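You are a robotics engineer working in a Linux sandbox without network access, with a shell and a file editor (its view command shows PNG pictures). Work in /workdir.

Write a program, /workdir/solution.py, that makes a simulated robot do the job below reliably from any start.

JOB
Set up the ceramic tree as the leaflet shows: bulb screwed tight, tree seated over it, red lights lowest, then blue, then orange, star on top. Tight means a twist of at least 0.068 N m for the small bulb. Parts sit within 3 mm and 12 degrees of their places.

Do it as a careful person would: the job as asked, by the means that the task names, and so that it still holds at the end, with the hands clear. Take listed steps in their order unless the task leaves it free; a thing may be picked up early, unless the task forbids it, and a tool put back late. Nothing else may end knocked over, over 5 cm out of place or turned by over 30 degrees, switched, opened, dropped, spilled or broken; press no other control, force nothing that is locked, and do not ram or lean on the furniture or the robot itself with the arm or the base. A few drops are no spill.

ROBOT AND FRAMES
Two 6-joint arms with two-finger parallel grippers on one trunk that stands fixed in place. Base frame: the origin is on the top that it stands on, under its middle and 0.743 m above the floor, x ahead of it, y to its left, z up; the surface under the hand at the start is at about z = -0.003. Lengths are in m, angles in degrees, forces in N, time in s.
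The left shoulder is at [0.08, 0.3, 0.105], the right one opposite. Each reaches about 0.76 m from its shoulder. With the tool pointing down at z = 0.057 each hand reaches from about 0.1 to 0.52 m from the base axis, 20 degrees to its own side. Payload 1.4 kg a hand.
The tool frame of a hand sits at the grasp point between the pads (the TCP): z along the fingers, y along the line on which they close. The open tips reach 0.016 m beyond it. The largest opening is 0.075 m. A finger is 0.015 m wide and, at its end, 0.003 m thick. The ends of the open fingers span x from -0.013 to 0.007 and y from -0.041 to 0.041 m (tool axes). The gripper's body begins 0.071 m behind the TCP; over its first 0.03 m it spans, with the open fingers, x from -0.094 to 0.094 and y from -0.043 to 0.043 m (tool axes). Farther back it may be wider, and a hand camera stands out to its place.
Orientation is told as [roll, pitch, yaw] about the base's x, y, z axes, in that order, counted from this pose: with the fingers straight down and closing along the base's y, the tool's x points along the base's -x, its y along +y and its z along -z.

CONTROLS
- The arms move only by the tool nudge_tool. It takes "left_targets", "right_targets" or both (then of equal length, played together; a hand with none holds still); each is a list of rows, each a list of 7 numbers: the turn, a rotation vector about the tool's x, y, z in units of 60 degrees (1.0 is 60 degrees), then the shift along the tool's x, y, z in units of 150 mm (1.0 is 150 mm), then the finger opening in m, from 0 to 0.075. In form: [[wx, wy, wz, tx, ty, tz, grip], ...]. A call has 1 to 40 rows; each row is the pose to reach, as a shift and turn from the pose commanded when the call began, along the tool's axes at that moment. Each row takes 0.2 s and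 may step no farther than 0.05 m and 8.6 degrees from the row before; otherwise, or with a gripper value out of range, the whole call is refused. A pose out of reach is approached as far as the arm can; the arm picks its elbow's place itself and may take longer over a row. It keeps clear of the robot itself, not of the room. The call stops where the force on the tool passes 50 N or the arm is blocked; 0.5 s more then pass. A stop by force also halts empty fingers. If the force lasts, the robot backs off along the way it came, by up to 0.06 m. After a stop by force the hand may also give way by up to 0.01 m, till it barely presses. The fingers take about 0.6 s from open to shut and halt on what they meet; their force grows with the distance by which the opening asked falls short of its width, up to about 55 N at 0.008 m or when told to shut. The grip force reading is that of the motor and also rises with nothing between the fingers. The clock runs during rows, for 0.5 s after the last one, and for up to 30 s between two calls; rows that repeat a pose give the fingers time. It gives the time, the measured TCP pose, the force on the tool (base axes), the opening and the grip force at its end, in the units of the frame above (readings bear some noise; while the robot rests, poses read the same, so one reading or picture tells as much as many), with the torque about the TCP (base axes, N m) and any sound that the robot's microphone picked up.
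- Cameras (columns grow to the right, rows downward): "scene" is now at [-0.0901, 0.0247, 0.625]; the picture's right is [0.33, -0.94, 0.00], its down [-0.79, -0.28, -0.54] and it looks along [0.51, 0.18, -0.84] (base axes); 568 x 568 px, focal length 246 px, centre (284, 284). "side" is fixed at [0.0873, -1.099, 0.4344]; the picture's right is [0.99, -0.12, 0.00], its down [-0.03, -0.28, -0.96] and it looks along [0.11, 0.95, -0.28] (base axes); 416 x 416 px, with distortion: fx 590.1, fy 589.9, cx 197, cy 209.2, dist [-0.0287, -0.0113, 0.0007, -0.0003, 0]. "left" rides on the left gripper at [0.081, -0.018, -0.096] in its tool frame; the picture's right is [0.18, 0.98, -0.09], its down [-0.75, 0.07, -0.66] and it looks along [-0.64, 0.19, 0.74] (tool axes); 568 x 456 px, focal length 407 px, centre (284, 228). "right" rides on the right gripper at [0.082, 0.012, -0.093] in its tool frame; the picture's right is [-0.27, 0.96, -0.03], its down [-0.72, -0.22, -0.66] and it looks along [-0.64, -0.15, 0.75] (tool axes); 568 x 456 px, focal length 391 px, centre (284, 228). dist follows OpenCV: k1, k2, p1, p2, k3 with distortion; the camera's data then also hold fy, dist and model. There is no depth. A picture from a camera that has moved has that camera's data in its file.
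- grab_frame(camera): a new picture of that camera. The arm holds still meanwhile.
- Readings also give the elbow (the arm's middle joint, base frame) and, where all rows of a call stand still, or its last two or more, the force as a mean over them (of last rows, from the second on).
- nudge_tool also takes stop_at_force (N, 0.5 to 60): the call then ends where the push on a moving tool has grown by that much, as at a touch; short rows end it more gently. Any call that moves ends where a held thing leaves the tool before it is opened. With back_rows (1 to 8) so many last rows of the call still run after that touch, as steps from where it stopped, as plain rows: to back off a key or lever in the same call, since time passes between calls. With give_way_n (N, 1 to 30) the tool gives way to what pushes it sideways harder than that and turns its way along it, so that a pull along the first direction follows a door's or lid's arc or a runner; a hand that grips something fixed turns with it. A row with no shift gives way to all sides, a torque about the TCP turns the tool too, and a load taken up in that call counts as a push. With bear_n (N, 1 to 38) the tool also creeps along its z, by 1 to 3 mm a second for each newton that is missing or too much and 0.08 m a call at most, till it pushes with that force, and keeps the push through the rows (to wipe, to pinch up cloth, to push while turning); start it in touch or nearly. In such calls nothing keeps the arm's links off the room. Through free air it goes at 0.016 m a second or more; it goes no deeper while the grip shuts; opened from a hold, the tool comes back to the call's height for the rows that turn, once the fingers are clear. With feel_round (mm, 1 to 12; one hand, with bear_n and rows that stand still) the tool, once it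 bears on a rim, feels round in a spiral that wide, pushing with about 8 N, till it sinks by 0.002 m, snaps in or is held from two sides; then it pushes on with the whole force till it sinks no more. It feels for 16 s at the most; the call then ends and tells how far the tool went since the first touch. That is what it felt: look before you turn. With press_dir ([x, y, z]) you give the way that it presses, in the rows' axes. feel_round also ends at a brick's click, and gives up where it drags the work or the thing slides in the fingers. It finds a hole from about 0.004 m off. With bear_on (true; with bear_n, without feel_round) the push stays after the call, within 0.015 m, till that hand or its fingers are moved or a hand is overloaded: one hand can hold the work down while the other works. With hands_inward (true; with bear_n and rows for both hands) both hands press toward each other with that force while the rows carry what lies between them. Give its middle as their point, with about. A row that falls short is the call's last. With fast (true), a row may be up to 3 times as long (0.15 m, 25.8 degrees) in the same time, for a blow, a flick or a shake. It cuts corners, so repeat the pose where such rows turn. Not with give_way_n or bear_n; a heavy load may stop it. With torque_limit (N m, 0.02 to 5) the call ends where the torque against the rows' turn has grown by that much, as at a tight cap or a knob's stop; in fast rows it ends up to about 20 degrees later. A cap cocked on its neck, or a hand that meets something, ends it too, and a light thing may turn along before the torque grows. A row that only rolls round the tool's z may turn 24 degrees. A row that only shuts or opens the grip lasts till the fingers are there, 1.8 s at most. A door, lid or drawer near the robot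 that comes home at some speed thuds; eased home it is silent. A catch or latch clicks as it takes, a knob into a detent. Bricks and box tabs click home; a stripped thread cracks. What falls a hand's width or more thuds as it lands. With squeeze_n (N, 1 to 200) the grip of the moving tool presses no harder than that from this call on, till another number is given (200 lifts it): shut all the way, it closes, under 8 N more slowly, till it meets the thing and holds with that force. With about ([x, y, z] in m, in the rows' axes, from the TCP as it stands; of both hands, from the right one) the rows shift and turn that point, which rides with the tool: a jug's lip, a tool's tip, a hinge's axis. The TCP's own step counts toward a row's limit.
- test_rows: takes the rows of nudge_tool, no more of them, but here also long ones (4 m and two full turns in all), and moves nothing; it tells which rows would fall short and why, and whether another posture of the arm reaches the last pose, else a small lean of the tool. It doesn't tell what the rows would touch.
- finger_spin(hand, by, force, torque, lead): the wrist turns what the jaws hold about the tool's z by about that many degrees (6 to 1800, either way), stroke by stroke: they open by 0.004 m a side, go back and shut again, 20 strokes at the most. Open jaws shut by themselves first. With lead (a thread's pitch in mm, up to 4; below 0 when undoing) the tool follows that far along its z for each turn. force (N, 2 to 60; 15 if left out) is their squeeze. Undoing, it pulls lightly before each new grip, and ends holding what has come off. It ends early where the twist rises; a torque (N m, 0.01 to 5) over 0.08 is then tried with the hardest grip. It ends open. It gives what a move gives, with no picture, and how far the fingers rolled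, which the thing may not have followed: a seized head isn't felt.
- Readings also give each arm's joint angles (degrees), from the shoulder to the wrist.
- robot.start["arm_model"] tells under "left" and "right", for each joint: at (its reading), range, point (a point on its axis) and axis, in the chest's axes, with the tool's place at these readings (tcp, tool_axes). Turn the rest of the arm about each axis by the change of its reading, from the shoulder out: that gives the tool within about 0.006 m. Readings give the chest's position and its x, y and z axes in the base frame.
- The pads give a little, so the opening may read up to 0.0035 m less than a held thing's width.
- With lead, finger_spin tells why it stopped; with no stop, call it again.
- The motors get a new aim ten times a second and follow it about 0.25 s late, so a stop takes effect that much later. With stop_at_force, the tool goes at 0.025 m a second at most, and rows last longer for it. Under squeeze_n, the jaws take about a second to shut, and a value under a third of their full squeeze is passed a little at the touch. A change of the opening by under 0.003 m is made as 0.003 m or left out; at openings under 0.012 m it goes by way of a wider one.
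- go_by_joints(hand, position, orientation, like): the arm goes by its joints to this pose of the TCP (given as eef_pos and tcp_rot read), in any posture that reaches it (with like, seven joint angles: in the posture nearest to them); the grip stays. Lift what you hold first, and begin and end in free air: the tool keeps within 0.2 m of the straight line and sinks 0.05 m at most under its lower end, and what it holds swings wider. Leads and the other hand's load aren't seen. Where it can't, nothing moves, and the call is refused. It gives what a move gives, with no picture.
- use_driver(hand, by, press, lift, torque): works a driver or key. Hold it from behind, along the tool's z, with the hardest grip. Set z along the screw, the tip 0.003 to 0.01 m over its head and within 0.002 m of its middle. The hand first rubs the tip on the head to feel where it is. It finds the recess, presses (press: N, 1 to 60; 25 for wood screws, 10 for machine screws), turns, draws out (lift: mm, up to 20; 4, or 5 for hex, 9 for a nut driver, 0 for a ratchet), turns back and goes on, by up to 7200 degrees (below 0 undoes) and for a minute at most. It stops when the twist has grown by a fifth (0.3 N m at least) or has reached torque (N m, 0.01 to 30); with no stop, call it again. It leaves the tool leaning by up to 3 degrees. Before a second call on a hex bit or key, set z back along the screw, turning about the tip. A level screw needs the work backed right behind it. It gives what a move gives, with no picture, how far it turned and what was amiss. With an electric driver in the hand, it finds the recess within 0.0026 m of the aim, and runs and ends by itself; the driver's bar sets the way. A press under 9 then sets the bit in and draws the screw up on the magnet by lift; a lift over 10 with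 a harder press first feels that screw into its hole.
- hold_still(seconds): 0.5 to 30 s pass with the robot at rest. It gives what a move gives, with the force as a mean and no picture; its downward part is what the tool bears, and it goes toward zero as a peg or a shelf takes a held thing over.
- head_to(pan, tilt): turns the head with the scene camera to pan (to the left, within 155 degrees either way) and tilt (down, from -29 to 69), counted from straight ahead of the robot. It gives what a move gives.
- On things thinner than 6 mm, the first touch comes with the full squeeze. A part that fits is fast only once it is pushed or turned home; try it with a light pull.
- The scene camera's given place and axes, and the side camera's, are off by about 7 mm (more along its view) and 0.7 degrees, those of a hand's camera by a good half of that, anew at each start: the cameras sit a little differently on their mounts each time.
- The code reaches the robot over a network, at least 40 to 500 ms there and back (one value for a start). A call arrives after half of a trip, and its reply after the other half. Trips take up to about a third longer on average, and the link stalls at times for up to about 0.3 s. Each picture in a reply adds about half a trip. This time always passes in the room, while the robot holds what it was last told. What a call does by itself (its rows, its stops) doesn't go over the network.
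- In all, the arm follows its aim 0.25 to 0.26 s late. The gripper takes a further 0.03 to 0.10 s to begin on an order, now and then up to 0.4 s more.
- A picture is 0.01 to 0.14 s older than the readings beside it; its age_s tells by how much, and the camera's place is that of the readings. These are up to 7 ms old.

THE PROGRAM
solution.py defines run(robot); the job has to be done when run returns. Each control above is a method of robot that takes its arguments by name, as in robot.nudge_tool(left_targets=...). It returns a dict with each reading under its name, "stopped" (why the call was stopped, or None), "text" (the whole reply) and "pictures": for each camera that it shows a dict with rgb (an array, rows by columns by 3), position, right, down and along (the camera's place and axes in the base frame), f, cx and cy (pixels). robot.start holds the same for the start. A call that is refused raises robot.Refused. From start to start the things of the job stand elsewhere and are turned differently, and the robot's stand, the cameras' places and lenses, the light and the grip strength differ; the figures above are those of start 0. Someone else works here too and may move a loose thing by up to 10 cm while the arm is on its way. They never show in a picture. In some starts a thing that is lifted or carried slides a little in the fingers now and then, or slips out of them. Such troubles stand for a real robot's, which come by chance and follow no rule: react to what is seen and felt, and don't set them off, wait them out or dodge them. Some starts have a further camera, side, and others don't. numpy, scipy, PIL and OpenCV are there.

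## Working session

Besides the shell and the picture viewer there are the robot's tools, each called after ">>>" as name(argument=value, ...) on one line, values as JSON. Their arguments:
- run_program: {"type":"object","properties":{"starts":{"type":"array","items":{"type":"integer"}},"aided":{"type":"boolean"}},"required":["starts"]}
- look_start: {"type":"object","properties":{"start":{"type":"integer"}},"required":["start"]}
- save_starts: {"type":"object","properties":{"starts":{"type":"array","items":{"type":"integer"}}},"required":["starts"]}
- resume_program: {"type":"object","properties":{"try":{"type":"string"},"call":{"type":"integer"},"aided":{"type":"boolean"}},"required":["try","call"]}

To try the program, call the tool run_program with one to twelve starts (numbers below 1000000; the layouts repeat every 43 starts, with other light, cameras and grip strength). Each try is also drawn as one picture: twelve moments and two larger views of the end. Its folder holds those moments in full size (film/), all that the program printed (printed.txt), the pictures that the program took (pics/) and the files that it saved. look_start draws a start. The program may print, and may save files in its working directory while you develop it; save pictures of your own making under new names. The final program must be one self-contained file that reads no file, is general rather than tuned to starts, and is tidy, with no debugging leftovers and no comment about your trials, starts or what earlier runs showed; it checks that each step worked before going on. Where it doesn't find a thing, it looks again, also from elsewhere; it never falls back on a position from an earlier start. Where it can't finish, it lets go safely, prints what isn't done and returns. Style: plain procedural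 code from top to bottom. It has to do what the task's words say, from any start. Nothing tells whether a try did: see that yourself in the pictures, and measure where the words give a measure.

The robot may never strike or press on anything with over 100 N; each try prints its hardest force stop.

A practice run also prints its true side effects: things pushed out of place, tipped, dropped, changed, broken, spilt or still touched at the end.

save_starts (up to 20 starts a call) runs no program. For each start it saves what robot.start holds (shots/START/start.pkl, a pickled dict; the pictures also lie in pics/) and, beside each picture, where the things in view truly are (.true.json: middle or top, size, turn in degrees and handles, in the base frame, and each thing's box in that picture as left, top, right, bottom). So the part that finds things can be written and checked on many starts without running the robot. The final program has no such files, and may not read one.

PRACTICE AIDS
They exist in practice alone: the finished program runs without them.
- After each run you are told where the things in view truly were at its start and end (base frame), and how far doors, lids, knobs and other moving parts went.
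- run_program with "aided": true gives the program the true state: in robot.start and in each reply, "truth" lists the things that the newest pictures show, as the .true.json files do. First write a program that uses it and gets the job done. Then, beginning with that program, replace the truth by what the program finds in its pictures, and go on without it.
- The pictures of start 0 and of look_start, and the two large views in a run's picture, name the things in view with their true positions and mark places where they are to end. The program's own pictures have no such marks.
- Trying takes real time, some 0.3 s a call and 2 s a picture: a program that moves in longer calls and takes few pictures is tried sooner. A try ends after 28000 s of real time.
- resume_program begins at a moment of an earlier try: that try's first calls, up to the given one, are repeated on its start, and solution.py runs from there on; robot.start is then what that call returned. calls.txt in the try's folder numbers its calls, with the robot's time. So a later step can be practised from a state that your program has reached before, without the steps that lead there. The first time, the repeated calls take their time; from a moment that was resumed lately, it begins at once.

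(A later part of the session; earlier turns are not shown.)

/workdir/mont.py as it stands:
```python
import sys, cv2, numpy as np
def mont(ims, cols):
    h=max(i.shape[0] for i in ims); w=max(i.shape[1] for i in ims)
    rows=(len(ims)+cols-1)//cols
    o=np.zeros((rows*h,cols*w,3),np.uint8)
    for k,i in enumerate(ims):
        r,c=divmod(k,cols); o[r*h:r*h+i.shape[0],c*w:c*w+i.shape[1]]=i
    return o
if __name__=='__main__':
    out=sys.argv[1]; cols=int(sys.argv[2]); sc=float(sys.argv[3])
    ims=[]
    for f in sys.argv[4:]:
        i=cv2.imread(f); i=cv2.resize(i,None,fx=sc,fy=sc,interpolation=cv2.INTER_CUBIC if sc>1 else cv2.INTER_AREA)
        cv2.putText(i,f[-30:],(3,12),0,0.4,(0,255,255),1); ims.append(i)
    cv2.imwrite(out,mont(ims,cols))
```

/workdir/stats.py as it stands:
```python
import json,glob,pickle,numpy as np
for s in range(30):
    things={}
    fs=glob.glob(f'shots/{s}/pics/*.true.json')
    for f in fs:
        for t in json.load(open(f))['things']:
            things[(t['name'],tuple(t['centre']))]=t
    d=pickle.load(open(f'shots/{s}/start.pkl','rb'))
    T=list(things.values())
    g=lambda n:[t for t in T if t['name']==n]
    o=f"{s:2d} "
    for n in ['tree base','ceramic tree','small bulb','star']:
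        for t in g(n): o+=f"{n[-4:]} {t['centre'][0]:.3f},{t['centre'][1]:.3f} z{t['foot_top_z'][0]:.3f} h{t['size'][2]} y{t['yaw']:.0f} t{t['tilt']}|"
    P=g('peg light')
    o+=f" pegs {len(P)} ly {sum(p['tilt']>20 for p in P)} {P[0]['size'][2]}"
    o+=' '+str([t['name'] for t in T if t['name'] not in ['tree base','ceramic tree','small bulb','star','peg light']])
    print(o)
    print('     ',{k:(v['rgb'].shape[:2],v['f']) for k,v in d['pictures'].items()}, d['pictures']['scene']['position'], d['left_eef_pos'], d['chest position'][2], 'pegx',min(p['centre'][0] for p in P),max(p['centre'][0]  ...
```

```bash
cd /workdir && sed -i 's/for s in range(30):/for s in range(23,30):/' stats.py && python3 stats.py | grep base; grep -o '"name": "\(tree leaflet\|peg board\)"[^}]*' shots/*/pics/*.true.json | head -8
cat > lib0.py <<'E'
import numpy as np, time, pickle
from scipy.spatial.transform import Rotation as Rot
R0=np.diag([-1.0,1.0,-1.0])
def rpy2R(r): return Rot.from_euler('xyz',r,degrees=True).as_matrix()@R0
class C: pass
S=C()
def init(robot):
    S.r=robot; S.last=robot.start; S.grip={'left':0.075,'right':0.075}
def pose(h): return np.array(S.last[h+'_eef_pos']),rpy2R(S.last[h+'_tcp_rot'])
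def move(h,p,R,grip=None,step=0.04,**kw):
    p0,Rr=pose(h)
    if grip is not None: S.grip[h]=grip
    t=Rr.T@(np.array(p)-p0); w=Rot.from_matrix(Rr.T@R).as_rotvec(degrees=True)
    n=int(max(1,np.ceil(np.linalg.norm(t)/step),np.ceil(np.linalg.norm(w)/8)))
    rows=[list(w*k/n/60)+list(t*k/n/0.15)+[S.grip[h]] for k in range(1,n+1)]
    S.last=S.r.nudge_tool(**{h+'_targets':rows},**kw)
    return S.last
def look(c):
    r=S.r.grab_frame(camera=c); return r
E
cat lib0.py > solution.py; cat >> solution.py <<'E'
def run(robot):
    init(robot)
    t=time.time()
    r=move('left',[0.35,0.30,0.33],R0); print(time.time()-t, r['text'], r.keys(), list(r['pictures']))
    r=move('right',[0.3,-0.35,0.25],R0)
    t=time.time()
    r=look('scene'); print(time.time()-t, r['text'], r.keys()); print(r.get('truth'))
    r=move('left',[0.26,0.35,0.27],R0); print(r['left_eef_pos'],r['left_tcp_rot'],r['left_joint angles'],r['stopped']); look('left')
    r=move('left',[0.225,0.35,0.225],R0); print(r['left_eef_pos'],r['left_tcp_rot'],r['left_joint angles'],r['stopped']); look('left')
    r=move('left',[0.24,0.14,0.25],R0); 
    r=move('left',[0.24,0.14,0.075],R0); print(r['left_eef_pos'],r['left_tcp_rot'],r['left_joint angles'],r['stopped']); look('left')
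    r=move('left',[0.36,0.18,0.22],rpy2R([0,-15,0]));look('left')
    r=move('left',[0.36,0.05,0.22],rpy2R([0,-15,0]));look('left')
    r=move('left',[0.38,0.0,0.10],rpy2R([0,-15,0]));look('left')
    r=move('left',[0.35,0.30,0.33],R0)
    r=move('right',[0.35,-0.07,0.15],R0);look('right')
    r=move('right',[0.35,-0.06,0.09],R0);look('right')
    r=move('right',[0.27,-0.23,0.09],R0)
    r=move('right',[0.27,-0.235,0.04],R0);look('right')
    r=move('right',[0.27,-0.235,0.04],R0,grip=0);r=move('right',[0.27,-0.235,0.04],R0,grip=0);look('right')
E
```

```text
23 base 0.350,0.136 z-0.003 h0.041 y-17 t0|tree 0.268,0.368 z-0.003 h0.178 y-59 t0|bulb 0.227,-0.194 z-0.009 h0.052 y-152 t102|star 0.333,-0.130 z0.002 h0.059 y-149 t0| pegs 12 ly 0 0.037 []
24 base 0.340,0.130 z-0.007 h0.044 y-167 t0|tree 0.415,0.338 z-0.007 h0.188 y-70 t0|bulb 0.366,-0.082 z-0.003 h0.055 y51 t0|star 0.350,-0.166 z-0.002 h0.063 y-155 t0| pegs 12 ly 4 0.04 []
25 base 0.298,0.122 z-0.009 h0.041 y-103 t0|tree 0.220,0.339 z-0.009 h0.178 y48 t0|bulb 0.323,-0.082 z-0.005 h0.052 y-98 t0|star 0.331,-0.162 z-0.004 h0.059 y-118 t0| pegs 12 ly 0 0.037 []
26 base 0.290,0.107 z-0.005 h0.046 y76 t0|tree 0.295,0.269 z-0.005 h0.197 y-60 t0|bulb 0.327,-0.029 z-0.001 h0.057 y-148 t0|star 0.335,-0.117 z0.000 h0.066 y128 t0| pegs 12 ly 7 0.041 []
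27 base 0.376,0.106 z-0.002 h0.044 y112 t0|tree 0.545,0.196 z-0.002 h0.192 y-50 t0|bulb 0.302,-0.031 z0.002 h0.056 y82 t0|star 0.237,-0.088 z0.003 h0.064 y167 t0| pegs 12 ly 5 0.04 []
28 base 0.244,0.214 z-0.003 h0.047 y162 t0|tree 0.311,0.396 z-0.003 h0.201 y86 t0|bulb 0.203,-0.362 z-0.013 h0.058 y17 t80|star 0.367,-0.011 z0.002 h0.067 y23 t0| pegs 12 ly 7 0.042 []
29 base 0.279,0.174 z-0.003 h0.04 y16 t0|tree 0.203,0.411 z-0.003 h0.173 y-5 t0|bulb 0.355,-0.023 z0.001 h0.05 y95 t0|star 0.357,-0.101 z0.002 h0.058 y91 t0| pegs 12 ly 0 0.036 []
shots/11/pics/000_left.true.json:"name": "tree leaflet", "centre": [0.524, 0.095, 0.128], "size": [0.42, 0.193, 0.265], "yaw": -101.0, "tilt": 0, "foot_top_z": [-0.005, 0.261], "box": [0, 52, 310, 456]
shots/11/pics/000_right.true.json:"name": "tree leaflet", "centre": [0.524, 0.095, 0.128], "size": [0.42, 0.193, 0.265], "yaw": -101.0, "tilt": 0, "foot_top_z": [-0.005, 0.261], "box": [526, 183, 568, 267]
shots/11/pics/000_scene.true.json:"name": "tree leaflet", "centre": [0.524, 0.095, 0.128], "size": [0.42, 0.193, 0.265], "yaw": -101.0, "tilt": 0, "foot_top_z": [-0.005, 0.261], "box": [275, 117, 447, 271]
shots/11/pics/000_side.true.json:"name": "tree leaflet", "centre": [0.524, 0.095, 0.128], "size": [0.42, 0.193, 0.265], "yaw": -101.0, "tilt": 0, "foot_top_z": [-0.005, 0.261], "box": [215, 119, 425, 291]
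shots/12/pics/000_left.true.json:"name": "peg board", "centre": [0.303, -0.053, 0.0], "size": [0.176, 0.19, 0.016], "yaw": -104.0, "tilt": 0, "foot_top_z": [-0.008, 0.008]
shots/12/pics/000_right.true.json:"name": "peg board", "centre": [0.303, -0.053, 0.0], "size": [0.176, 0.19, 0.016], "yaw": -104.0, "tilt": 0, "foot_top_z": [-0.008, 0.008], "box": [529, 15, 568, 93]
shots/12/pics/000_scene.true.json:"name": "peg board", "centre": [0.303, -0.053, 0.0], "size": [0.176, 0.19, 0.016], "yaw": -104.0, "tilt": 0, "foot_top_z": [-0.008, 0.008], "box": [309, 286, 383, 358]
shots/12/pics/000_side.true.json:"name": "peg board", "centre": [0.303, -0.053, 0.0], "size": [0.176, 0.19, 0.016], "yaw": -104.0, "tilt": 0, "foot_top_z": [-0.008, 0.008], "box": [173, 251, 291, 320]
```

>>> run_program(starts=[0], aided=true)

```text
start 0: the program ran to its end; ended at 22 s after 27 calls; force stops 0; side effects: none; picture: runs/003_start0/film.png
truly, at the start (base frame, m): tree base middle [0.239, 0.14, 0.02], turned -154.0 degrees; ceramic tree middle [0.225, 0.35, 0.095], turned 28.0 degrees; peg light middle [0.24, -0.165, 0.023], turned -95.0 degrees; peg light middle [0.282, -0.119, 0.023], turned 138.0 degrees; peg light middle [0.409, -0.08, 0.018], turned -46.0 degrees; peg light middle [0.364, -0.218, 0.004], turned -178.0 degrees; peg light middle [0.301, -0.232, 0.004], turned 156.0 degrees; peg light middle [0.271, 0.036, 0.004], turned -178.0 degrees; peg light middle [0.265, -0.241, 0.004], turned 1.0 degrees; peg light middle [0.186, 0.048, 0.004], turned 169.0 degrees; peg light middle [0.232, -0.033, 0.023], turned -171.0 degrees; peg light middle [0.279, -0.074, 0.023], turned -20.0 degrees; peg light middle [0.417, -0.176, 0.018], turned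 147.0 degrees; peg light middle [0.326, -0.116, 0.023], turned 163.0 degrees; star middle [0.379, -0.113, 0.035], turned 98.0 degrees; small bulb middle [0.374, -0.025, 0.03], turned 132.0 degrees
truly, at the end (base frame, m): tree base middle [0.239, 0.14, 0.02], turned -154.0 degrees; ceramic tree middle [0.225, 0.35, 0.095], turned 28.0 degrees; peg light middle [0.24, -0.165, 0.023], turned -95.0 degrees; peg light middle [0.282, -0.119, 0.023], turned 138.0 degrees; peg light middle [0.409, -0.08, 0.018], turned -46.0 degrees; peg light middle [0.364, -0.218, 0.004], turned -178.0 degrees; peg light middle [0.301, -0.232, 0.004], turned 156.0 degrees; peg light middle [0.271, 0.036, 0.004], turned -178.0 degrees; peg light middle [0.265, -0.241, 0.004], turned 1.0 degrees; peg light middle [0.186, 0.048, 0.004], turned 169.0 degrees; peg light middle [0.232, -0.033, 0.023], turned -171.0 degrees; peg light middle [0.279, -0.074, 0.023], turned -20.0 degrees; peg light middle [0.417, -0.176, 0.018], turned 147.0 degrees; peg light middle [0.326, -0.116, 0.023], turned 163.0 degrees; star middle [0.379, -0.113, 0.035], turned 98.0 degrees; small bulb middle [0.374, -0.025, 0.03], turned 132.0 degrees
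ize': [0.129, 0.129, 0.045], 'yaw': -154.0, 'tilt': 0, 'foot_top_z': [-0.003, 0.042]}, {'name': 'ceramic tree', 'centre': [0.225, 0.35, 0.095], 'size': [0.137, 0.137, 0.196], 'yaw': 28.0, 'tilt': 0, 'foot_top_z': [-0.003, 0.193]}, {'name': 'peg light', 'centre': [0.24, -0.165, 0.023], 'size': [0.014, 0.014, 0.041], 'yaw': -95.0, 'tilt': 0, 'foot_top_z': [0.002, 0.043]}, {'name': 'peg light', 'centre': [0.282, -0.119, 0.023], 'size': [0.014, 0.014, 0.041], 'yaw': 138.0, 'tilt': 0, 'foot_top_z': [0.002, 0.043]}, {'name': 'peg light', 'centre': [0.409, -0.08, 0.018], 'size': [0.014, 0.014, 0.041], 'yaw': -46.0, 'tilt': 0, 'foot_top_z': [-0.003, 0.038]}, {'name': 'peg light', 'centre': [0.364, -0.218, 0.004], 'size': [0.014, 0.014, 0.041], 'yaw': -178.0, 'tilt': 90, 'foot_top_z': [-0.004, 0.012]}, {'name': 'peg light', 'centre': [0.301, -0.232, 0.004], 'size': [0.014, 0.014, 0.041], 'yaw': 156.0, 'tilt': 90, 'foot_top_z': [-0.005, 0.013]}, {'name': 'peg light', 'centre': [0.271, 0.036, 0.004], 'size': [0.014, 0.014, 0.041], 'yaw': -178.0, 'tilt': 90, 'foot_top_z': [-0.004, 0.012]}, {'name': 'peg light', 'centre': [0.265, -0.241, 0.004], 'size': [0.014, 0.014, 0.041], 'yaw': 1.0, 'tilt': 90, 'foot_top_z': [-0.004, 0.012]}, {'name': 'peg light', 'centre': [0.186, 0.048, 0.004], 'size': [0.014, 0.014, 0.041], 'yaw': 169.0, 'tilt': 90, 'foot_top_z': [-0.004, 0.012]}, {'name': 'peg light', 'centre': [0.232, -0.033, 0.023], 'size': [0.014, 0.014, 0.041], 'yaw': -171.0, 'tilt': 0, 'foot_top_z': [0.002, 0.043]}, {'name': 'peg light', 'centre': [0.279, -0.074, 0.023], 'size': [0.014, 0.014, 0.041], 'yaw': -20.0, 'tilt': 0, 'foot_top_z': [0.002, 0.043]}, {'name': 'peg light', 'centre': [0.417, -0.176, 0.018], 'size': [0.014, 0.014, 0.041], 'yaw': 147.0, 'tilt': 0, 'foot_top_z': [-0.003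, 0.038]}, {'name': 'peg light', 'centre': [0.326, -0.116, 0.023], 'size': [0.014, 0.014, 0.041], 'yaw': 163.0, 'tilt': 0, 'foot_top_z': [0.002, 0.043]}, {'name': 'star', 'centre': [0.379, -0.113, 0.035], 'size': [0.048, 0.013, 0.065], 'yaw': 98.0, 'tilt': 0, 'foot_top_z': [0.002, 0.068]}, {'name': 'small bulb', 'centre': [0.374, -0.025, 0.03], 'size': [0.023, 0.023, 0.057], 'yaw': 132.0, 'tilt': 0, 'foot_top_z': [0.001, 0.058]}]
[0.387, 0.2954, 0.1543] [-0.5, 0.5, 0.4] [0.4, 23.5, 0.0, 69.5, 87.5, 89.5, 0.9] None
[0.3508, 0.3064, 0.1693] [-0.5, 0.3, 0.7] [-1.4, 15.1, 0.0, 77.3, 87.8, 89.5, -0.7] None
[0.236, 0.1382, 0.0773] [-0.1, 0.1, -0.7] [36.3, 1.5, 0.0, 114.1, 64.5, 89.8, 35.5] None
```

```bash
cd /workdir && ls runs/003_start0 runs/003_start0/pics; cut -c1-400 runs/003_start0/printed.txt | head -70; cut -c1-200 runs/003_start0/calls.txt | head -8
```

```text
runs/003_start0:
calls.txt
film
film.png
pics
printed.txt
solution.py

runs/003_start0/pics:
000_left.json
000_left.png
000_right.json
000_right.png
000_scene.json
000_scene.png
000_side.json
000_side.png
003_scene.json
003_scene.png
005_left.json
005_left.png
007_left.json
007_left.png
011_left.json
011_left.png
013_left.json
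013_left.png
015_left.json
015_left.png
017_left.json
017_left.png
021_right.json
021_right.png
023_right.json
023_right.png
027_right.json
027_right.png
030_right.json
030_right.png
0.5829041004180908 time: 0.8
left_eef_pos: [0.393, 0.2943, 0.1438]
left_tcp_rot: [-0.5, 1.2, 0.3]
left_force: [0.0, 0.2, -1.1]
left_ft_torque: [0.04, -0.01, -0.04]
left_gripper_width: 0.0751
left_gripper_force: 0.1
left_joint angles: [0.6, 25.3, 0.0, 69.5, 86.4, 89.5, 0.9]
left_elbow: [0.1928, 0.2991, 0.3439]
left hand out of reach, approached as far as the arm can: row 1 (row 1: joint 4 at its end (1 is at the shoulder); short by 0.005 m and 0.0 degrees)
right_eef_pos: [0.3982, -0.2943, 0.1247]
right_tcp_rot: [0.7, 0.6, -0.4]
right_force: [0.3, 0.0, 0.3]
right_ft_torque: [0.02, -0.01, 0.0]
right_gripper_width: 0.0751
right_gripper_force: 0.1
right_joint angles: [0.5, 25.4, 0.0, 73.5, 81.6, 89.3, 0.9]
right_elbow: [0.1931, -0.2989, 0.3431]
left joints allow a turn about the tool's z of: [120.0, -120.0]
chest position: [0.0, -0.0, 0.1049]
chest axes: [[1.0, 0.0, 0.0], [0.0, 1.0, 0.0], [0.0, 0.0, 1.0]]
head pan, tilt: [19.5, 57.3] dict_keys(['stopped', 'text', 'time', 'left_eef_pos', 'left_tcp_rot', 'left_force', 'left_ft_torque', 'left_gripper_width', 'left_gripper_force', 'left_joint angles', 'left_elbow', 'left hand out of reach, approached as far as the arm can', 'right_eef_pos', 'right_tcp_rot', 'right_force', 'right_ft_torque', 'right_gripper_width', 'right_gripper_force', 'right_joint ang
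0.48402953147888184 taken dict_keys(['stopped', 'text', 'taken', 'truth', 'pictures'])
[{'name': 'tree base', 'centre': [0.239, 0.14, 0.02], 'size': [0.129, 0.129, 0.045], 'yaw': -154.0, 'tilt': 0, 'foot_top_z': [-0.003, 0.042]}, {'name': 'ceramic tree', 'centre': [0.225, 0.35, 0.095], 'size': [0.137, 0.137, 0.196], 'yaw': 28.0, 'tilt': 0, 'foot_top_z': [-0.003, 0.193]}, {'name': 'peg light', 'centre': [0.24, -0.165, 0.023], 'size': [0.014, 0.014, 0.041], 'yaw': -95.0, 'tilt': 0, 'f
[0.387, 0.2954, 0.1543] [-0.5, 0.5, 0.4] [0.4, 23.5, 0.0, 69.5, 87.5, 89.5, 0.9] None
[0.3508, 0.3064, 0.1693] [-0.5, 0.3, 0.7] [-1.4, 15.1, 0.0, 77.3, 87.8, 89.5, -0.7] None
[0.236, 0.1382, 0.0773] [-0.1, 0.1, -0.7] [36.3, 1.5, 0.0, 114.1, 64.5, 89.8, 35.5] None
1 0.8 s nudge_tool
2 1.8 s nudge_tool
3 1.9 s grab_frame
4 2.8 s nudge_tool
5 2.9 s grab_frame
6 4.2 s nudge_tool
7 4.3 s grab_frame
8 5.2 s nudge_tool
```

View /workdir/runs/003_start0/film.png

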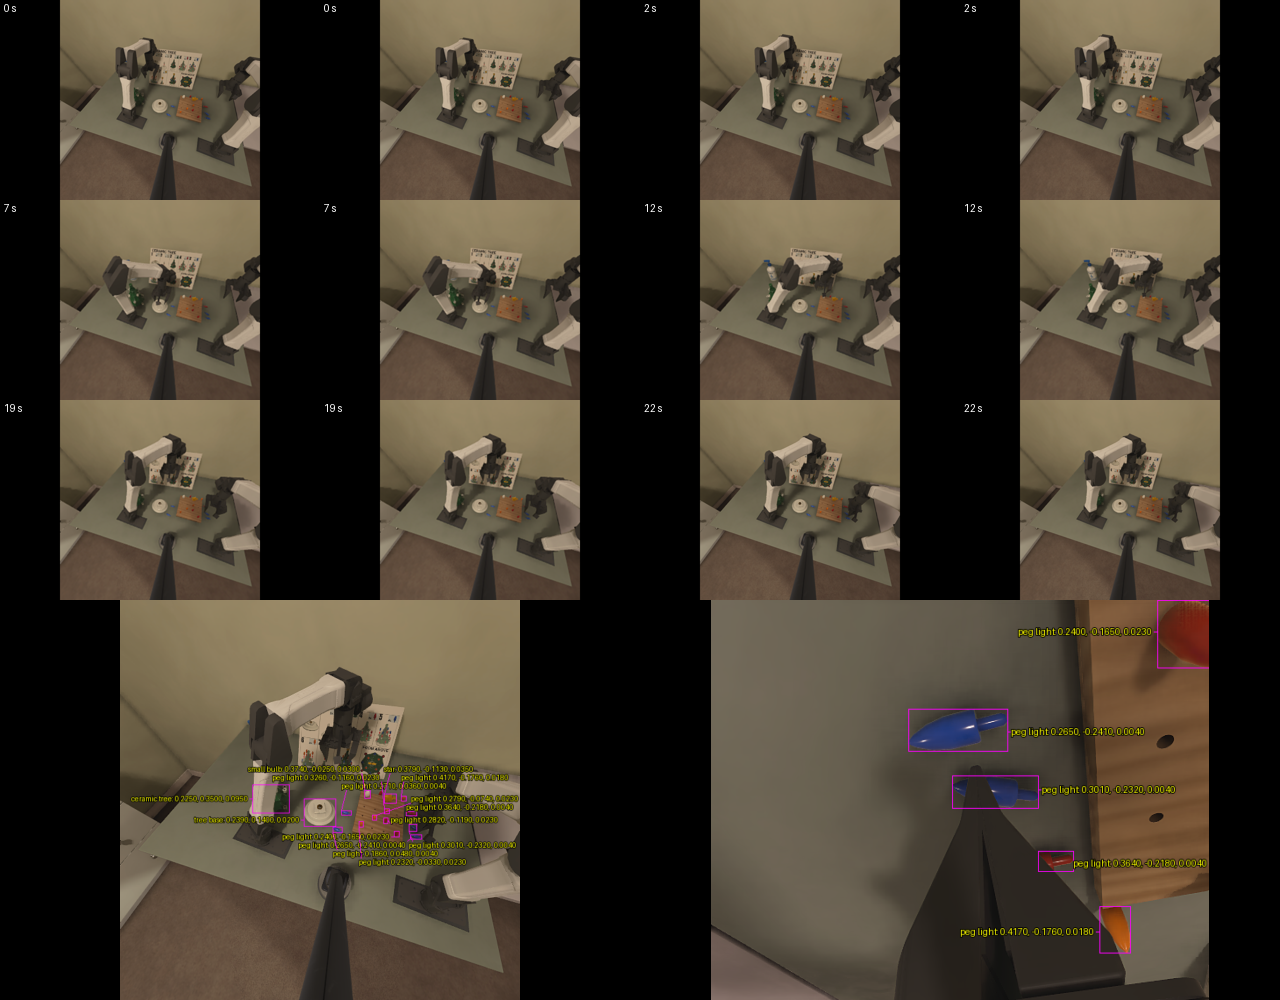

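```bash
cd /workdir && P=runs/003_start0/pics; python3 mont.py view/a.png 3 1 $P/007_left.png $P/011_left.png $P/013_left.png $P/015_left.png $P/017_left.png $P/021_right.png $P/023_right.png $P/027_right.png $P/030_right.png
```

```text
(no output)
```

View /workdir/view/a.png

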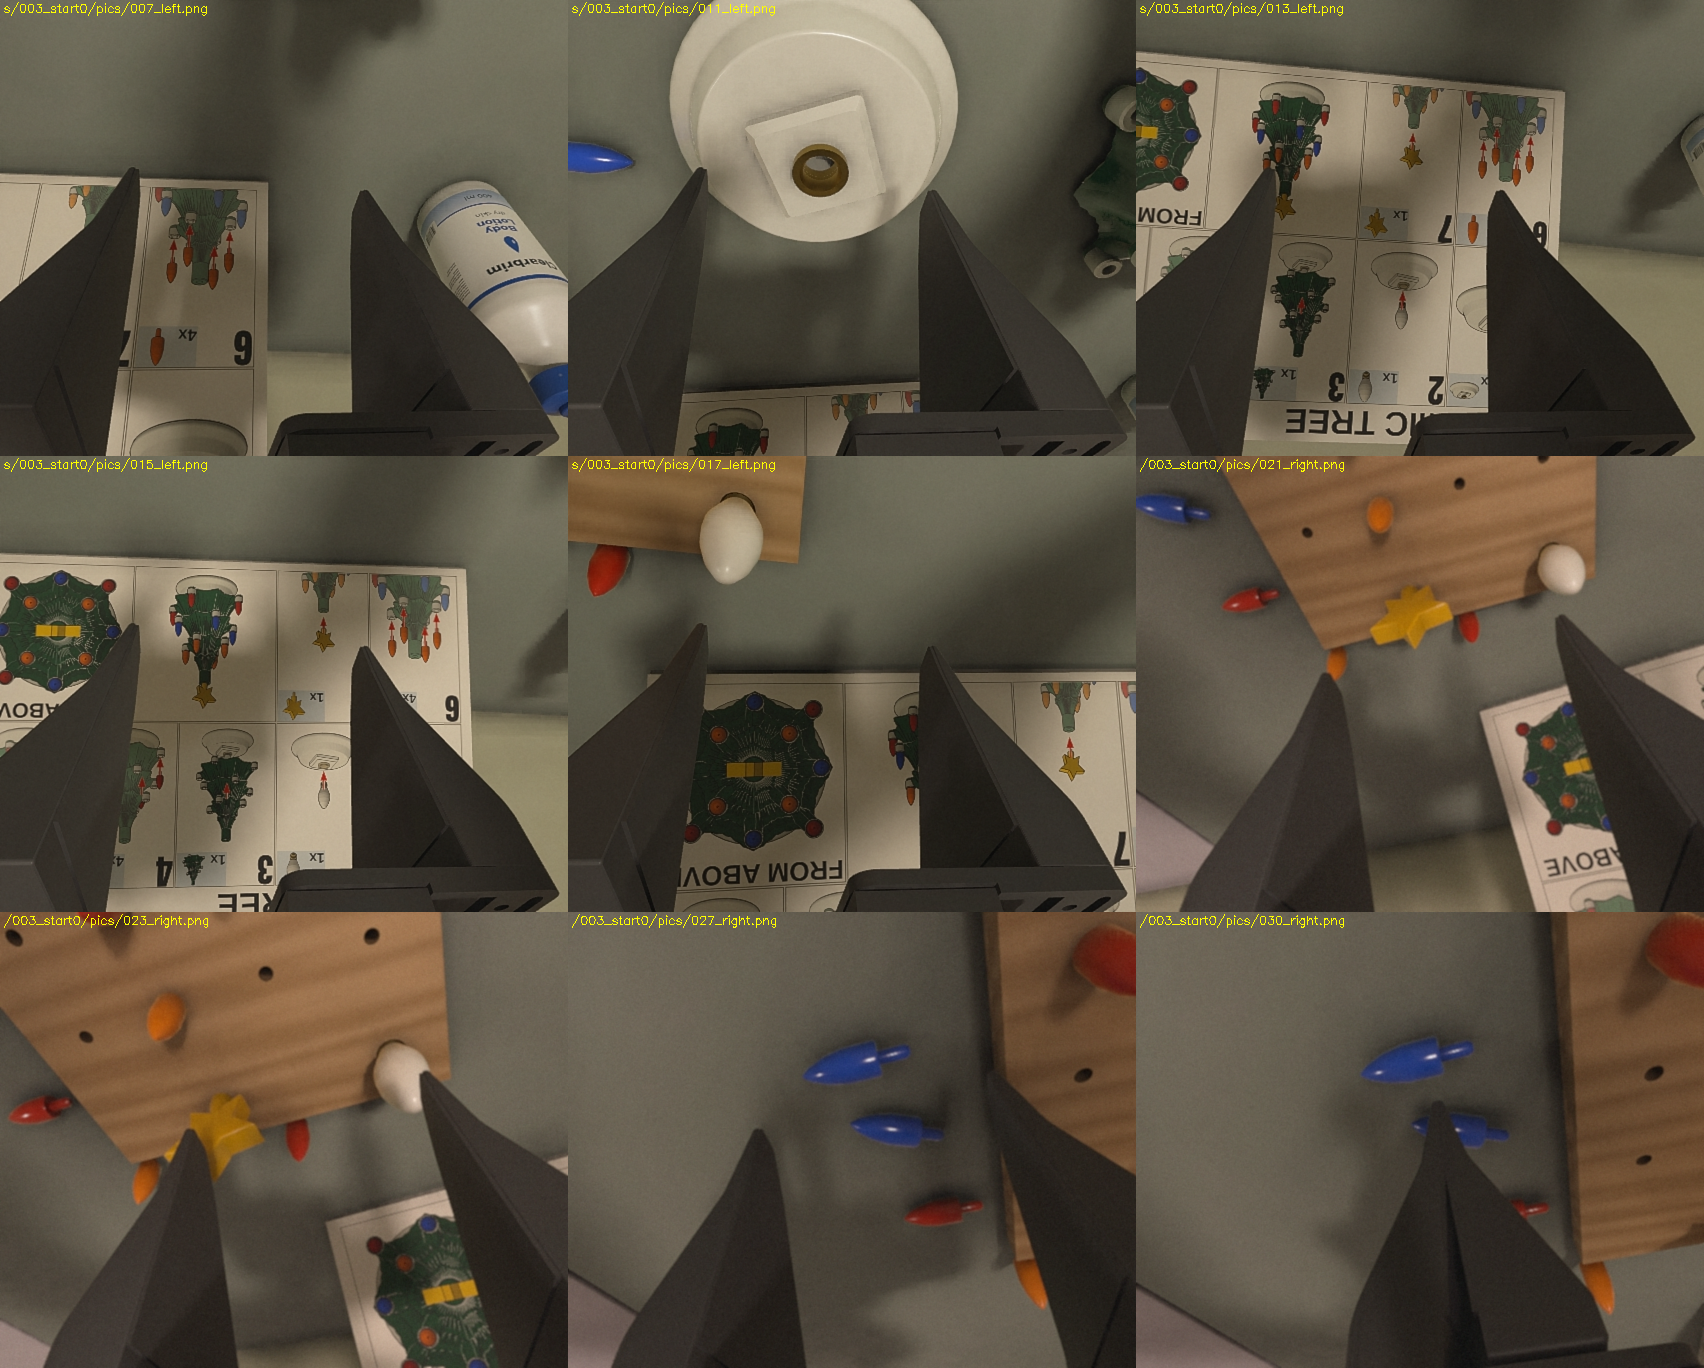

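```bash
cd /workdir && cat > lib0.py <<'E'
import numpy as np, time, pickle
from scipy.spatial.transform import Rotation as Rot
R0=np.diag([-1.0,1.0,-1.0])
def rpy2R(r): return Rot.from_euler('xyz',r,degrees=True).as_matrix()@R0
def Rx(a): c,s=np.cos(a),np.sin(a); return np.array([[1,0,0],[0,c,-s],[0,s,c]])
def Ry(a): c,s=np.cos(a),np.sin(a); return np.array([[c,0,s],[0,1,0],[-s,0,c]])
def Rz(a): c,s=np.cos(a),np.sin(a); return np.array([[c,-s,0],[s,c,0],[0,0,1]])
SIDE={'left':1,'right':-1}
TOOL=np.array([0.044,0,0.1663])
def canon(h,q):
    s=SIDE[h]; return np.radians([-s*q[0],q[1],q[3],q[4],-s*(q[5]-90),-s*q[6]])
def fk(h,a):
    Z=Rz(a[0]); p=np.array([0.06,0.3*SIDE[h],0.105])+Z@[0.02,0,0]
    p=p+Z@Ry(a[1])@[0,0,0.264]; p=p+Z@Ry(a[1]+a[2])@[-0.06,0,0.245]
    F=Z@Ry(a[1]+a[2]+a[3]); p=p+F@[0,0,0.074]; R=F@Rx(a[4])@Rz(a[5])
    return p+R@TOOL,R
def ik(h,p,R):
    w=np.array(p)-R@TOOL-[0.06,0.3*SIDE[h],0.105]
    a1=np.arctan2(w[1],w[0]); M=Rz(-a1)@R
    a5=-np.arcsin(M[1,2]); a6=np.arctan2(M[1,0],M[1,1]); ph=np.arctan2(M[0,2],M[2,2])%(2*np.pi)
    x=np.hypot(w[0],w[1])-0.02-0.074*np.sin(ph); z=w[2]-0.074*np.cos(ph)
    L=np.hypot(.06,.245); d=np.arctan2(.06,.245)
    c=(x*x+z*z-.264**2-L*L)/(2*.264*L)
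    if abs(c)>1: return None
    e=np.arccos(c); a2=np.arctan2(x,z)-np.arctan2(L*np.sin(e),.264+L*np.cos(e)); a3=e+d
    return np.array([a1,a2,a3,ph-a2-a3,a5,a6])
class C: pass
S=C()
def init(robot):
    S.r=robot; S.last=robot.start; S.grip={'left':0.075,'right':0.075}
    S.cmd={h:pose(h) for h in SIDE}; S.log=[]
def pose(h): return np.array(S.last[h+'_eef_pos']),rpy2R(S.last[h+'_tcp_rot'])
def play(h,poses,grip=None,**kw):
    if grip is not None: S.grip[h]=grip
    for i in range(0,len(poses),40):
        p0,Rr=S.cmd[h]
        rows=[list(Rot.from_matrix(Rr.T@R).as_rotvec(degrees=True)/60)+list(Rr.T@(p-p0)/0.15)+[S.grip[h]] for p,R in poses[i:i+40]]
        S.last=S.r.nudge_tool(**{h+'_targets':rows},**kw)
        S.cmd[h]=poses[i:i+40][-1]
        S.log.append(dict(h=h,cmd=S.cmd[h],**{k:v for k,v in S.last.items() if k not in('pictures',)}))
        if S.last['stopped'] or 'reach' in S.last['text']: print('STOP',S.last['stopped'],[l for l in S.last['text'].split('\n') if 'reach' in l])
    return S.last
def move(h,p,R=None,grip=None,step=0.04,**kw):
    p0,Rr=S.cmd[h]; p=np.array(p,float)
    if R is None: R=Rr
    w=Rot.from_matrix(Rr.T@R).as_rotvec()
    n=int(max(1,np.ceil(np.linalg.norm(p-p0)/step),np.ceil(np.linalg.norm(w)/0.14)))
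    return play(h,[(p0+(p-p0)*k/n,Rr@Rot.from_rotvec(w*k/n).as_matrix()) for k in range(1,n+1)],grip,**kw)
def movej(h,a,grip=None):
    a0=ik(h,*S.cmd[h]); n=1
    while True:
        P=[fk(h,a0+(a-a0)*k/n) for k in range(n+1)]
        if all(np.linalg.norm(P[k][0]-P[k+1][0])<0.045 and Rot.from_matrix(P[k][1].T@P[k+1][1]).magnitude()<0.14 for k in range(n)): break
        n+=1
    return play(h,P[1:],grip)
def goto(h,p,R,grip=None):
    a=ik(h,p,R); return movej(h,a,grip)
def look(c):
    r=S.r.grab_frame(camera=c)
    S.log.append(dict(pic=c,data={k:v for k,v in r['pictures'][c].items() if k!='rgb'},last={k:v for k,v in S.last.items() if k!='pictures'},truth=r.get('truth')))
    return r
def save(): pickle.dump(S.log,open('log.pkl','wb'))
def toolR(az,tilt):
    # az: heading of the tool's x; tilt>0: camera on top
    return Rz(np.radians(az+180))@Ry(np.radians(180+tilt))
E
cat > t.py <<'E'
from lib0 import *
np.set_printoptions(precision=4,suppress=True,linewidth=200)
for s in [0,1,3,10]:
    d=pickle.load(open(f'shots/{s}/start.pkl','rb'))
    for h in SIDE:
        a=canon(h,d['arm_model'][h]['at']); p,R=fk(h,a)
        Rm=rpy2R(d[h+'_tcp_rot']); c=d['pictures'][h]
        print(p-d[h+'_eef_pos'],Rot.from_matrix(R.T@Rm).as_rotvec(degrees=True),np.abs(ik(h,p,R)-a).max(), Rm.T@(c['position']-np.array(d[h+'_eef_pos'])),Rm.T@c['along'],Rm.T@c['right'])
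print(fk('left',canon('left',[36.3, 1.5, 0.0, 114.1, 64.5, 89.8, 35.5]))[0])
for az in range(0,360,30):
  for t in (45,70):
    a=ik('left',[0.225,0.35,0.25],toolR(az,t)); b=ik('right',[0.225,0.25,0.2],toolR(az,t))
    print(az,t,None if a is None else np.degrees(a).round(),None if b is None else np.degrees(b).round())
E
python3 t.py
```

```text
[-0.0001  0.0002 -0.0001] [ 0.0024 -0.0474  0.0505] 3.3306690738754696e-16 [ 0.0829 -0.0175 -0.0967] [-0.6405  0.1887  0.7444] [ 0.1787  0.9794 -0.0945]
[ 0.     -0.      0.0001] [ 0.0101 -0.0019  0.02  ] 6.661338147750939e-16 [ 0.0824  0.0132 -0.0944] [-0.6411 -0.155   0.7517] [-0.2691  0.9626 -0.0311]
[-0.0002  0.      0.0001] [-0.0296 -0.0168  0.0402] 8.881784197001252e-16 [ 0.0818 -0.0203 -0.094 ] [-0.6191  0.0568  0.7833] [0.1043 0.9945 0.0104]
[ 0. -0. -0.] [-0.02    0.0512  0.0503] 6.661338147750939e-16 [ 0.0809  0.023  -0.0952] [-0.597  -0.0753  0.7988] [-0.2182  0.9733 -0.0713]
[ 0.0001 -0.0001  0.0001] [-0.0263 -0.0254  0.0212] 6.661338147750939e-16 [ 0.0862 -0.0158 -0.0959] [-0.6161  0.0916  0.7823] [0.2153 0.9749 0.0554]
[ 0.0001  0.0001 -0.    ] [ 0.0048 -0.0399 -0.0305] 5.134781488891349e-16 [ 0.0798  0.0167 -0.0964] [-0.5637 -0.1881  0.8043] [-0.2382  0.9694  0.0597]
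[-0.0001  0.     -0.    ] [-0.0493  0.0323  0.0398] 4.440892098500626e-16 [ 0.0901 -0.0167 -0.0985] [-0.6024  0.1316  0.7873] [ 0.2003  0.9798 -0.0105]
[-0.     -0.0002 -0.0001] [ 0.0223 -0.0291  0.0495] 6.661338147750939e-16 [ 0.0819  0.0131 -0.0935] [-0.6011 -0.1094  0.7917] [-0.1758  0.9845  0.0026]
[0.236  0.1383 0.077 ]
0 45 [  72.  -50.  122.   91.   42. -115.] None
0 70 [ 97. -47. 139. 107.  69. -70.] None
30 45 [-34. -54. 123.  87. -39. 125.] [  86.   41.   52.   57.   36. -134.]
30 70 [-65. -51. 140. 105. -69.  76.] [  88.   32.   88.    4.   53. -151.]
60 45 [-41. -29. 116. 104. -44.  75.] [  78.   24.   81.   31.   13. -167.]
60 70 [-51. -20. 132. 113. -61.  42.] [  79.   21.  109.  -19.   18. -173.]
90 45 [-31.  -9. 105. 112. -37.  50.] [ 68.  25.  80.  33. -16. 164.]
90 70 [-36.   1. 118. 120. -49.  25.] [ 66.  21. 108. -17. -22. 172.]
120 45 [-18.   6.  92. 119. -28.  32.] [ 60.  45.  45.  63. -38. 130.]
120 70 [-21.  16. 102. 127. -36.  15.] [ 58.  35.  83.  10. -56. 147.]
150 45 [ -5.  16.  80. 126. -18.  18.] None
150 70 [ -6.  26.  89. 133. -22.   8.] None
180 45 [  9.  22.  72. 130.  -6.   6.] None
180 70 [  8.  32.  80. 137.  -8.   3.] None
210 45 [ 23.  23.  72. 130.   5.  -5.] None
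210 70 [ 23.  32.  80. 138.   6.  -2.] None
240 45 [ 37.  17.  79. 127.  16. -17.] None
240 70 [ 38.  27.  87. 134.  20.  -8.] None
270 45 [ 50.   7.  90. 120.  27. -30.] None
270 70 [ 53.  17. 100. 128.  34. -14.] None
300 45 [ 63.  -7. 103. 113.  36. -47.] None
300 70 [ 68.   3. 116. 121.  48. -23.] None
330 45 [ 74. -26. 115. 105.  43. -71.] None
330 70 [ 83. -17. 130. 114.  60. -39.] None
```

```bash
cd /workdir && cat >> lib0.py <<'E'
LO=np.radians([-140,-86,4,-86,-80,-116]); HI=np.radians([140,116,173,86,80,116])
def ok(a): return a is not None and (a>LO).all() and (a<HI).all()
def campose(h,cpos,target,start):
    c=start['pictures'][h]; Rm=rpy2R(start[h+'_tcp_rot'])
    Rc=Rm.T@np.array([c['right'],c['down'],c['along']]).T; tc=Rm.T@(c['position']-np.array(start[h+'_eef_pos']))
    z=np.array(target)-cpos; z/=np.linalg.norm(z); x=np.cross(z,[0.01,0,1]); x/=np.linalg.norm(x)
    best=None
    for roll in range(0,360,10):
        R=np.array([x,np.cross(z,x),z]).T@Rz(np.radians(roll))@Rc.T
        R=Rot.from_matrix(R).as_matrix()
        p=cpos-R@tc; a=ik(h,p,R)
        if ok(a):
            sc=(p-R@TOOL)[2]
            if best is None or sc>best[0]: best=(sc,a)
    return None if best is None else best[1]
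E
cat lib0.py > solution.py; cat >> solution.py <<'E'
def run(robot):
    init(robot)
    np.set_printoptions(precision=2,suppress=True,linewidth=200)
    home=np.radians([0,-20,85,85,0,0])
    movej('left',home); movej('right',home); look('scene')
    T=np.array([0.191,0.14,0.10])
    for h in ['right','left']:
        for el,az in ([(80,-90),(60,-90),(40,-90),(20,-80),(8,-70)] if h=='right' else [(85,60),(65,100),(45,100)]):
            d=np.array([np.cos(np.radians(az))*np.cos(np.radians(el)),np.sin(np.radians(az))*np.cos(np.radians(el)),np.sin(np.radians(el))])
            a=campose(h,T+d*0.27,T,robot.start)
            print(h,el,None if a is None else np.degrees(a))
            if a is not None and fk(h,a)[0][2]>0.09:
                if el>=80: movej(h,np.r_[home[:4],a[4:]]); b=a.copy(); b[2]-=0.3; movej(h,b)
                movej(h,a); look(h)
        a=ik(h,*S.cmd[h]); a[2]-=0.4; movej(h,a)
        movej(h,home)
    h='right'
    p=np.array([0.3,-0.05,0.2]); R=toolR(130,45); print(np.degrees(ik(h,p,R)))
    R=toolR(150,45); print(np.degrees(ik(h,p,R)))
    goto(h,p,R)
    def rep(tag):
        m,Rm=pose(h); c,Rc=S.cmd[h]
        print(tag,'meas',(m-p)*1e3,'cmd',(c-p)*1e3,'dq',np.degrees(ik(h,m,Rm)-ik(h,c,Rc)),S.last[h+'_force'])
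    rep('0')
    for ax in range(3):
        for d in [1,2,3,4,5,6,8,7,6,5,4,3,2,0]:
            q=p.copy(); q[ax]+=d*1e-3; move(h,q); rep(ax)
    save()
E
```

```text
(no output)
```

>>> run_program(starts=[2])

```text
start 2: the program ran to its end; ended at 88 s after 66 calls; force stops 0; side effects: none; picture: runs/004_start2/film.png
truly, at the start (base frame, m): tree base middle [0.291, 0.012, 0.017], turned 98.0 degrees; ceramic tree middle [0.191, 0.14, 0.088], turned 90.0 degrees; peg light middle [0.367, -0.207, 0.02], turned 14.0 degrees; peg light middle [0.438, -0.131, 0.015], turned 165.0 degrees; peg light middle [0.359, -0.166, 0.02], turned -154.0 degrees; peg light middle [0.343, -0.297, 0.02], turned 7.0 degrees; peg light middle [0.319, -0.141, 0.015], turned -78.0 degrees; peg light middle [0.277, -0.183, 0.02], turned -57.0 degrees; peg light middle [0.415, -0.343, 0.002], turned 10.0 degrees; peg light middle [0.231, -0.166, 0.015], turned -178.0 degrees; peg light middle [0.302, -0.305, 0.02], turned 43.0 degrees; peg light middle [0.326, -0.216, 0.02], turned 22.0 degrees; peg light middle [0.318, -0.175, 0.02], turned 123.0 degrees; peg light middle [0.349, -0.333, 0.015], turned 4.0 degrees; star middle [0.425, -0.238, 0.031], turned -106.0 degrees; small bulb middle [0.408, -0.156, 0.026], turned -73.0 degrees
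truly, at the end (base frame, m): tree base middle [0.291, 0.012, 0.017], turned 98.0 degrees; ceramic tree middle [0.191, 0.14, 0.088], turned 90.0 degrees; peg light middle [0.367, -0.207, 0.02], turned 14.0 degrees; peg light middle [0.438, -0.131, 0.015], turned 165.0 degrees; peg light middle [0.359, -0.166, 0.02], turned -154.0 degrees; peg light middle [0.343, -0.297, 0.02], turned 7.0 degrees; peg light middle [0.319, -0.141, 0.015], turned -78.0 degrees; peg light middle [0.277, -0.183, 0.02], turned -57.0 degrees; peg light middle [0.415, -0.343, 0.002], turned 10.0 degrees; peg light middle [0.231, -0.166, 0.015], turned -178.0 degrees; peg light middle [0.302, -0.305, 0.02], turned 43.0 degrees; peg light middle [0.326, -0.216, 0.02], turned 22.0 degrees; peg light middle [0.318, -0.175, 0.02], turned 123.0 degrees; peg light middle [0.349, -0.333, 0.015], turned 4.0 degrees; star middle [0.425, -0.238, 0.031], turned -106.0 degrees; small bulb middle [0.408, -0.156, 0.026], turned -73.0 degrees
6 -223.4   66.1] cmd [0. 6. 0.] dq [-22.37 -57.72  35.52 -30.76  33.37 -40.95] [0.8, -1.1, 2.3]
1 meas [ -23.1 -220.1   64.9] cmd [0. 8. 0.] dq [-21.9  -58.23  36.54 -31.16  33.45 -40.65] [0.7, -1.5, 2.0]
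1 meas [ -22.9 -220.2   65.1] cmd [0. 7. 0.] dq [-21.79 -58.13  36.29 -31.19  33.43 -40.43] [1.1, 0.3, 1.9]
1 meas [ -22.8 -220.9   65.1] cmd [0. 6. 0.] dq [-21.84 -57.99  36.04 -31.16  33.38 -40.28] [1.1, 0.6, 0.5]
1 meas [ -22.8 -221.2   65.1] cmd [0. 5. 0.] dq [-21.81 -57.86  35.8  -31.13  33.28 -40.23] [1.3, 0.2, 1.9]
1 meas [ -22.8 -221.2   65.1] cmd [0. 4. 0.] dq [-21.68 -57.73  35.55 -31.1   33.22 -40.1 ] [0.1, 1.4, 1.0]
1 meas [ -22.6 -222.2   65.1] cmd [0. 3. 0.] dq [-21.85 -57.57  35.3  -31.07  33.08 -40.13] [-0.6, 1.1, 0.2]
1 meas [ -22.4 -223.4   65.2] cmd [0. 2. 0.] dq [-22.   -57.39  34.99 -31.    33.01 -40.25] [-0.4, 1.2, -0.8]
1 meas [ -22.1 -226.8   65.3] cmd [0. 0. 0.] dq [-22.58 -57.08  34.44 -30.86  32.78 -40.65] [-0.2, 1.1, -0.7]
2 meas [ -22.1 -227.1   65.3] cmd [0. 0. 1.] dq [-22.59 -57.23  34.87 -31.23  32.85 -40.76] [0.1, 1.0, -0.2]
2 meas [ -22.1 -226.9   65.3] cmd [0. 0. 2.] dq [-22.53 -57.31  35.24 -31.52  32.87 -40.7 ] [-0.4, 0.0, -1.5]
2 meas [ -22.2 -226.9   65.3] cmd [0. 0. 3.] dq [-22.52 -57.41  35.62 -31.81  32.87 -40.7 ] [1.2, 0.0, -1.0]
2 meas [ -22.2 -227.1   65.4] cmd [0. 0. 4.] dq [-22.58 -57.48  35.96 -32.07  32.85 -40.75] [-0.2, 0.3, -0.9]
2 meas [ -22.3 -227.1   65.4] cmd [0. 0. 5.] dq [-22.58 -57.59  36.36 -32.36  32.85 -40.75] [0.6, 0.0, -0.5]
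2 meas [ -22.6 -227.2   65.7] cmd [0. 0. 6.] dq [-22.62 -57.6   36.59 -32.47  32.83 -40.78] [1.3, 0.4, -0.6]
2 meas [ -25.2 -226.9   66.2] cmd [0. 0. 8.] dq [-22.49 -58.21  37.53 -32.81  32.88 -40.66] [1.0, -0.4, -1.6]
2 meas [ -25.5 -227.2   66.2] cmd [0. 0. 7.] dq [-22.57 -58.18  37.17 -32.48  32.84 -40.74] [-0.2, 0.3, -1.6]
2 meas [ -25.5 -227.1   66.2] cmd [0. 0. 6.] dq [-22.54 -58.09  36.77 -32.18  32.86 -40.71] [0.3, 0.9, -1.6]
2 meas [ -25.4 -227.1   66.2] cmd [0. 0. 5.] dq [-22.54 -57.98  36.37 -31.89  32.86 -40.71] [0.1, 0.4, -1.4]
2 meas [ -25.4 -227.1   66.2] cmd [0. 0. 4.] dq [-22.54 -57.89  35.99 -31.59  32.86 -40.71] [-0.2, 0.1, -1.6]
2 meas [ -25.4 -227.1   66.1] cmd [0. 0. 3.] dq [-22.54 -57.82  35.65 -31.32  32.86 -40.71] [-0.9, 0.2, -1.6]
2 meas [ -25.2 -227.7   66.3] cmd [0. 0. 2.] dq [-22.73 -57.68  35.18 -30.99  32.78 -40.88] [-0.2, 1.3, -0.8]
2 meas [ -25.1 -227.7   66.2] cmd [0. 0. 0.] dq [-22.64 -57.51  34.47 -30.43  32.92 -40.8 ] [-0.7, 0.3, -1.9]
```

```bash
cd /workdir && head -30 runs/004_start2/printed.txt | cut -c1-260; P=runs/004_start2/pics; python3 mont.py view/a.png 3 1 $(ls $P/*left.png $P/*right.png | grep -v 000_)
```

```text
right 80 [  91.05   24.63   64.82   83.97   41.57 -102.65]
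right 60 [ 89.74  19.86  71.63  82.63  34.73 -69.74]
right 40 [ 75.87  16.63  71.05  82.13   4.08 -39.12]
right 20 [ 58.24   3.67  96.77  61.65 -24.01 -49.83]
right 8 [ 48.59   4.97 104.66  54.76 -38.82 -68.6 ]
left 85 [-89.51 -34.38 118.93  82.54 -41.74 108.62]
left 65 None
left 45 None
[ 22.07  25.1   75.67  96.33 -42.28  65.42]
[ 25.47  42.36  49.78 117.4  -35.63  45.78]
STOP None ['right hand out of reach, approached as far as the arm can: row 2 (row 2: joint 4 at its end (1 is at the shoulder); short by 0.017 m and 6.0 degrees)']
0 meas [ -20.2 -230.2   68.1] cmd [ 0.  0. -0.] dq [-23.08 -56.74  33.51 -30.67  33.03 -41.77] [-1.1, 0.3, -2.7]
0 meas [ -20.7 -229.4   69.5] cmd [1. 0. 0.] dq [-23.   -57.01  33.69 -30.63  32.79 -41.51] [-0.1, -1.2, -1.6]
0 meas [ -20.5 -228.7   70.2] cmd [2. 0. 0.] dq [-22.81 -57.32  34.1  -30.88  32.72 -41.33] [-1.1, -1.5, -2.1]
0 meas [ -20.2 -227.9   71.3] cmd [3. 0. 0.] dq [-22.5  -57.65  34.43 -31.14  32.81 -41.04] [-1.0, -1.0, -1.0]
0 meas [ -20.3 -227.9   71.2] cmd [4. 0. 0.] dq [-22.44 -57.95  35.01 -31.36  32.82 -40.88] [-0.7, -0.5, -2.9]
0 meas [ -20.2 -226.8   71.3] cmd [5. 0. 0.] dq [-22.15 -58.28  35.6  -31.67  32.74 -40.7 ] [-1.3, -0.5, -1.4]
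0 meas [ -20.2 -226.8   71.3] cmd [6. 0. 0.] dq [-22.08 -58.65  36.24 -31.98  32.76 -40.53] [-2.3, -0.5, -2.2]
0 meas [ -19.9 -225.4   72.4] cmd [8. 0. 0.] dq [-21.62 -59.29  37.21 -32.5   32.75 -40.11] [-1.0, -0.7, -2.5]
0 meas [ -19.8 -225.4   72.3] cmd [7. 0. 0.] dq [-21.78 -58.82  36.49 -32.12  32.63 -40.25] [-1.2, -0.6, -2.3]
0 meas [ -19.8 -225.7   72.3] cmd [6. 0. 0.] dq [-21.91 -58.45  35.84 -31.81  32.67 -40.29] [-0.9, 0.1, -2.2]
0 meas [ -19.8 -225.8   71.9] cmd [5. 0. 0.] dq [-21.99 -58.15  35.36 -31.6   32.74 -40.28] [-0.2, -0.1, -1.3]
0 meas [ -19.8 -225.9   71.9] cmd [4. 0. 0.] dq [-22.07 -57.78  34.73 -31.29  32.75 -40.37] [-0.1, -0.6, 0.2]
0 meas [ -19.8 -226.    71.9] cmd [3. 0. 0.] dq [-22.16 -57.52  34.21 -31.1   32.78 -40.45] [0.5, 0.7, 1.3]
0 meas [ -19.8 -226.5   71.6] cmd [2. 0. 0.] dq [-22.37 -57.03  33.54 -30.67  32.77 -40.56] [0.9, -0.2, 1.9]
0 meas [ -20.6 -226.8   70.4] cmd [0. 0. 0.] dq [-22.5  -56.38  32.62 -30.04  32.9  -40.69] [1.5, 0.3, 1.7]
1 meas [ -22.2 -226.7   67.6] cmd [0. 1. 0.] dq [-22.62 -56.81  33.73 -30.23  32.89 -40.89] [0.3, 0.6, 1.7]
1 meas [ -21.9 -226.    67.8] cmd [0. 2. 0.] dq [-22.55 -56.94  33.94 -30.33  33.   -40.94] [1.1, 0.1, 2.4]
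1 meas [ -21.9 -225.7   67.7] cmd [0. 3. 0.] dq [-22.6  -57.08  34.21 -30.38  33.05 -41.1 ] [0.8, -0.3, 2.7]
1 meas [ -22.4 -224.8   66.6] cmd [0. 4. 0.] dq [-22.46 -57.35  34.82 -30.56  33.21 -40.99] [1.2, -0.9, 2.1]
```

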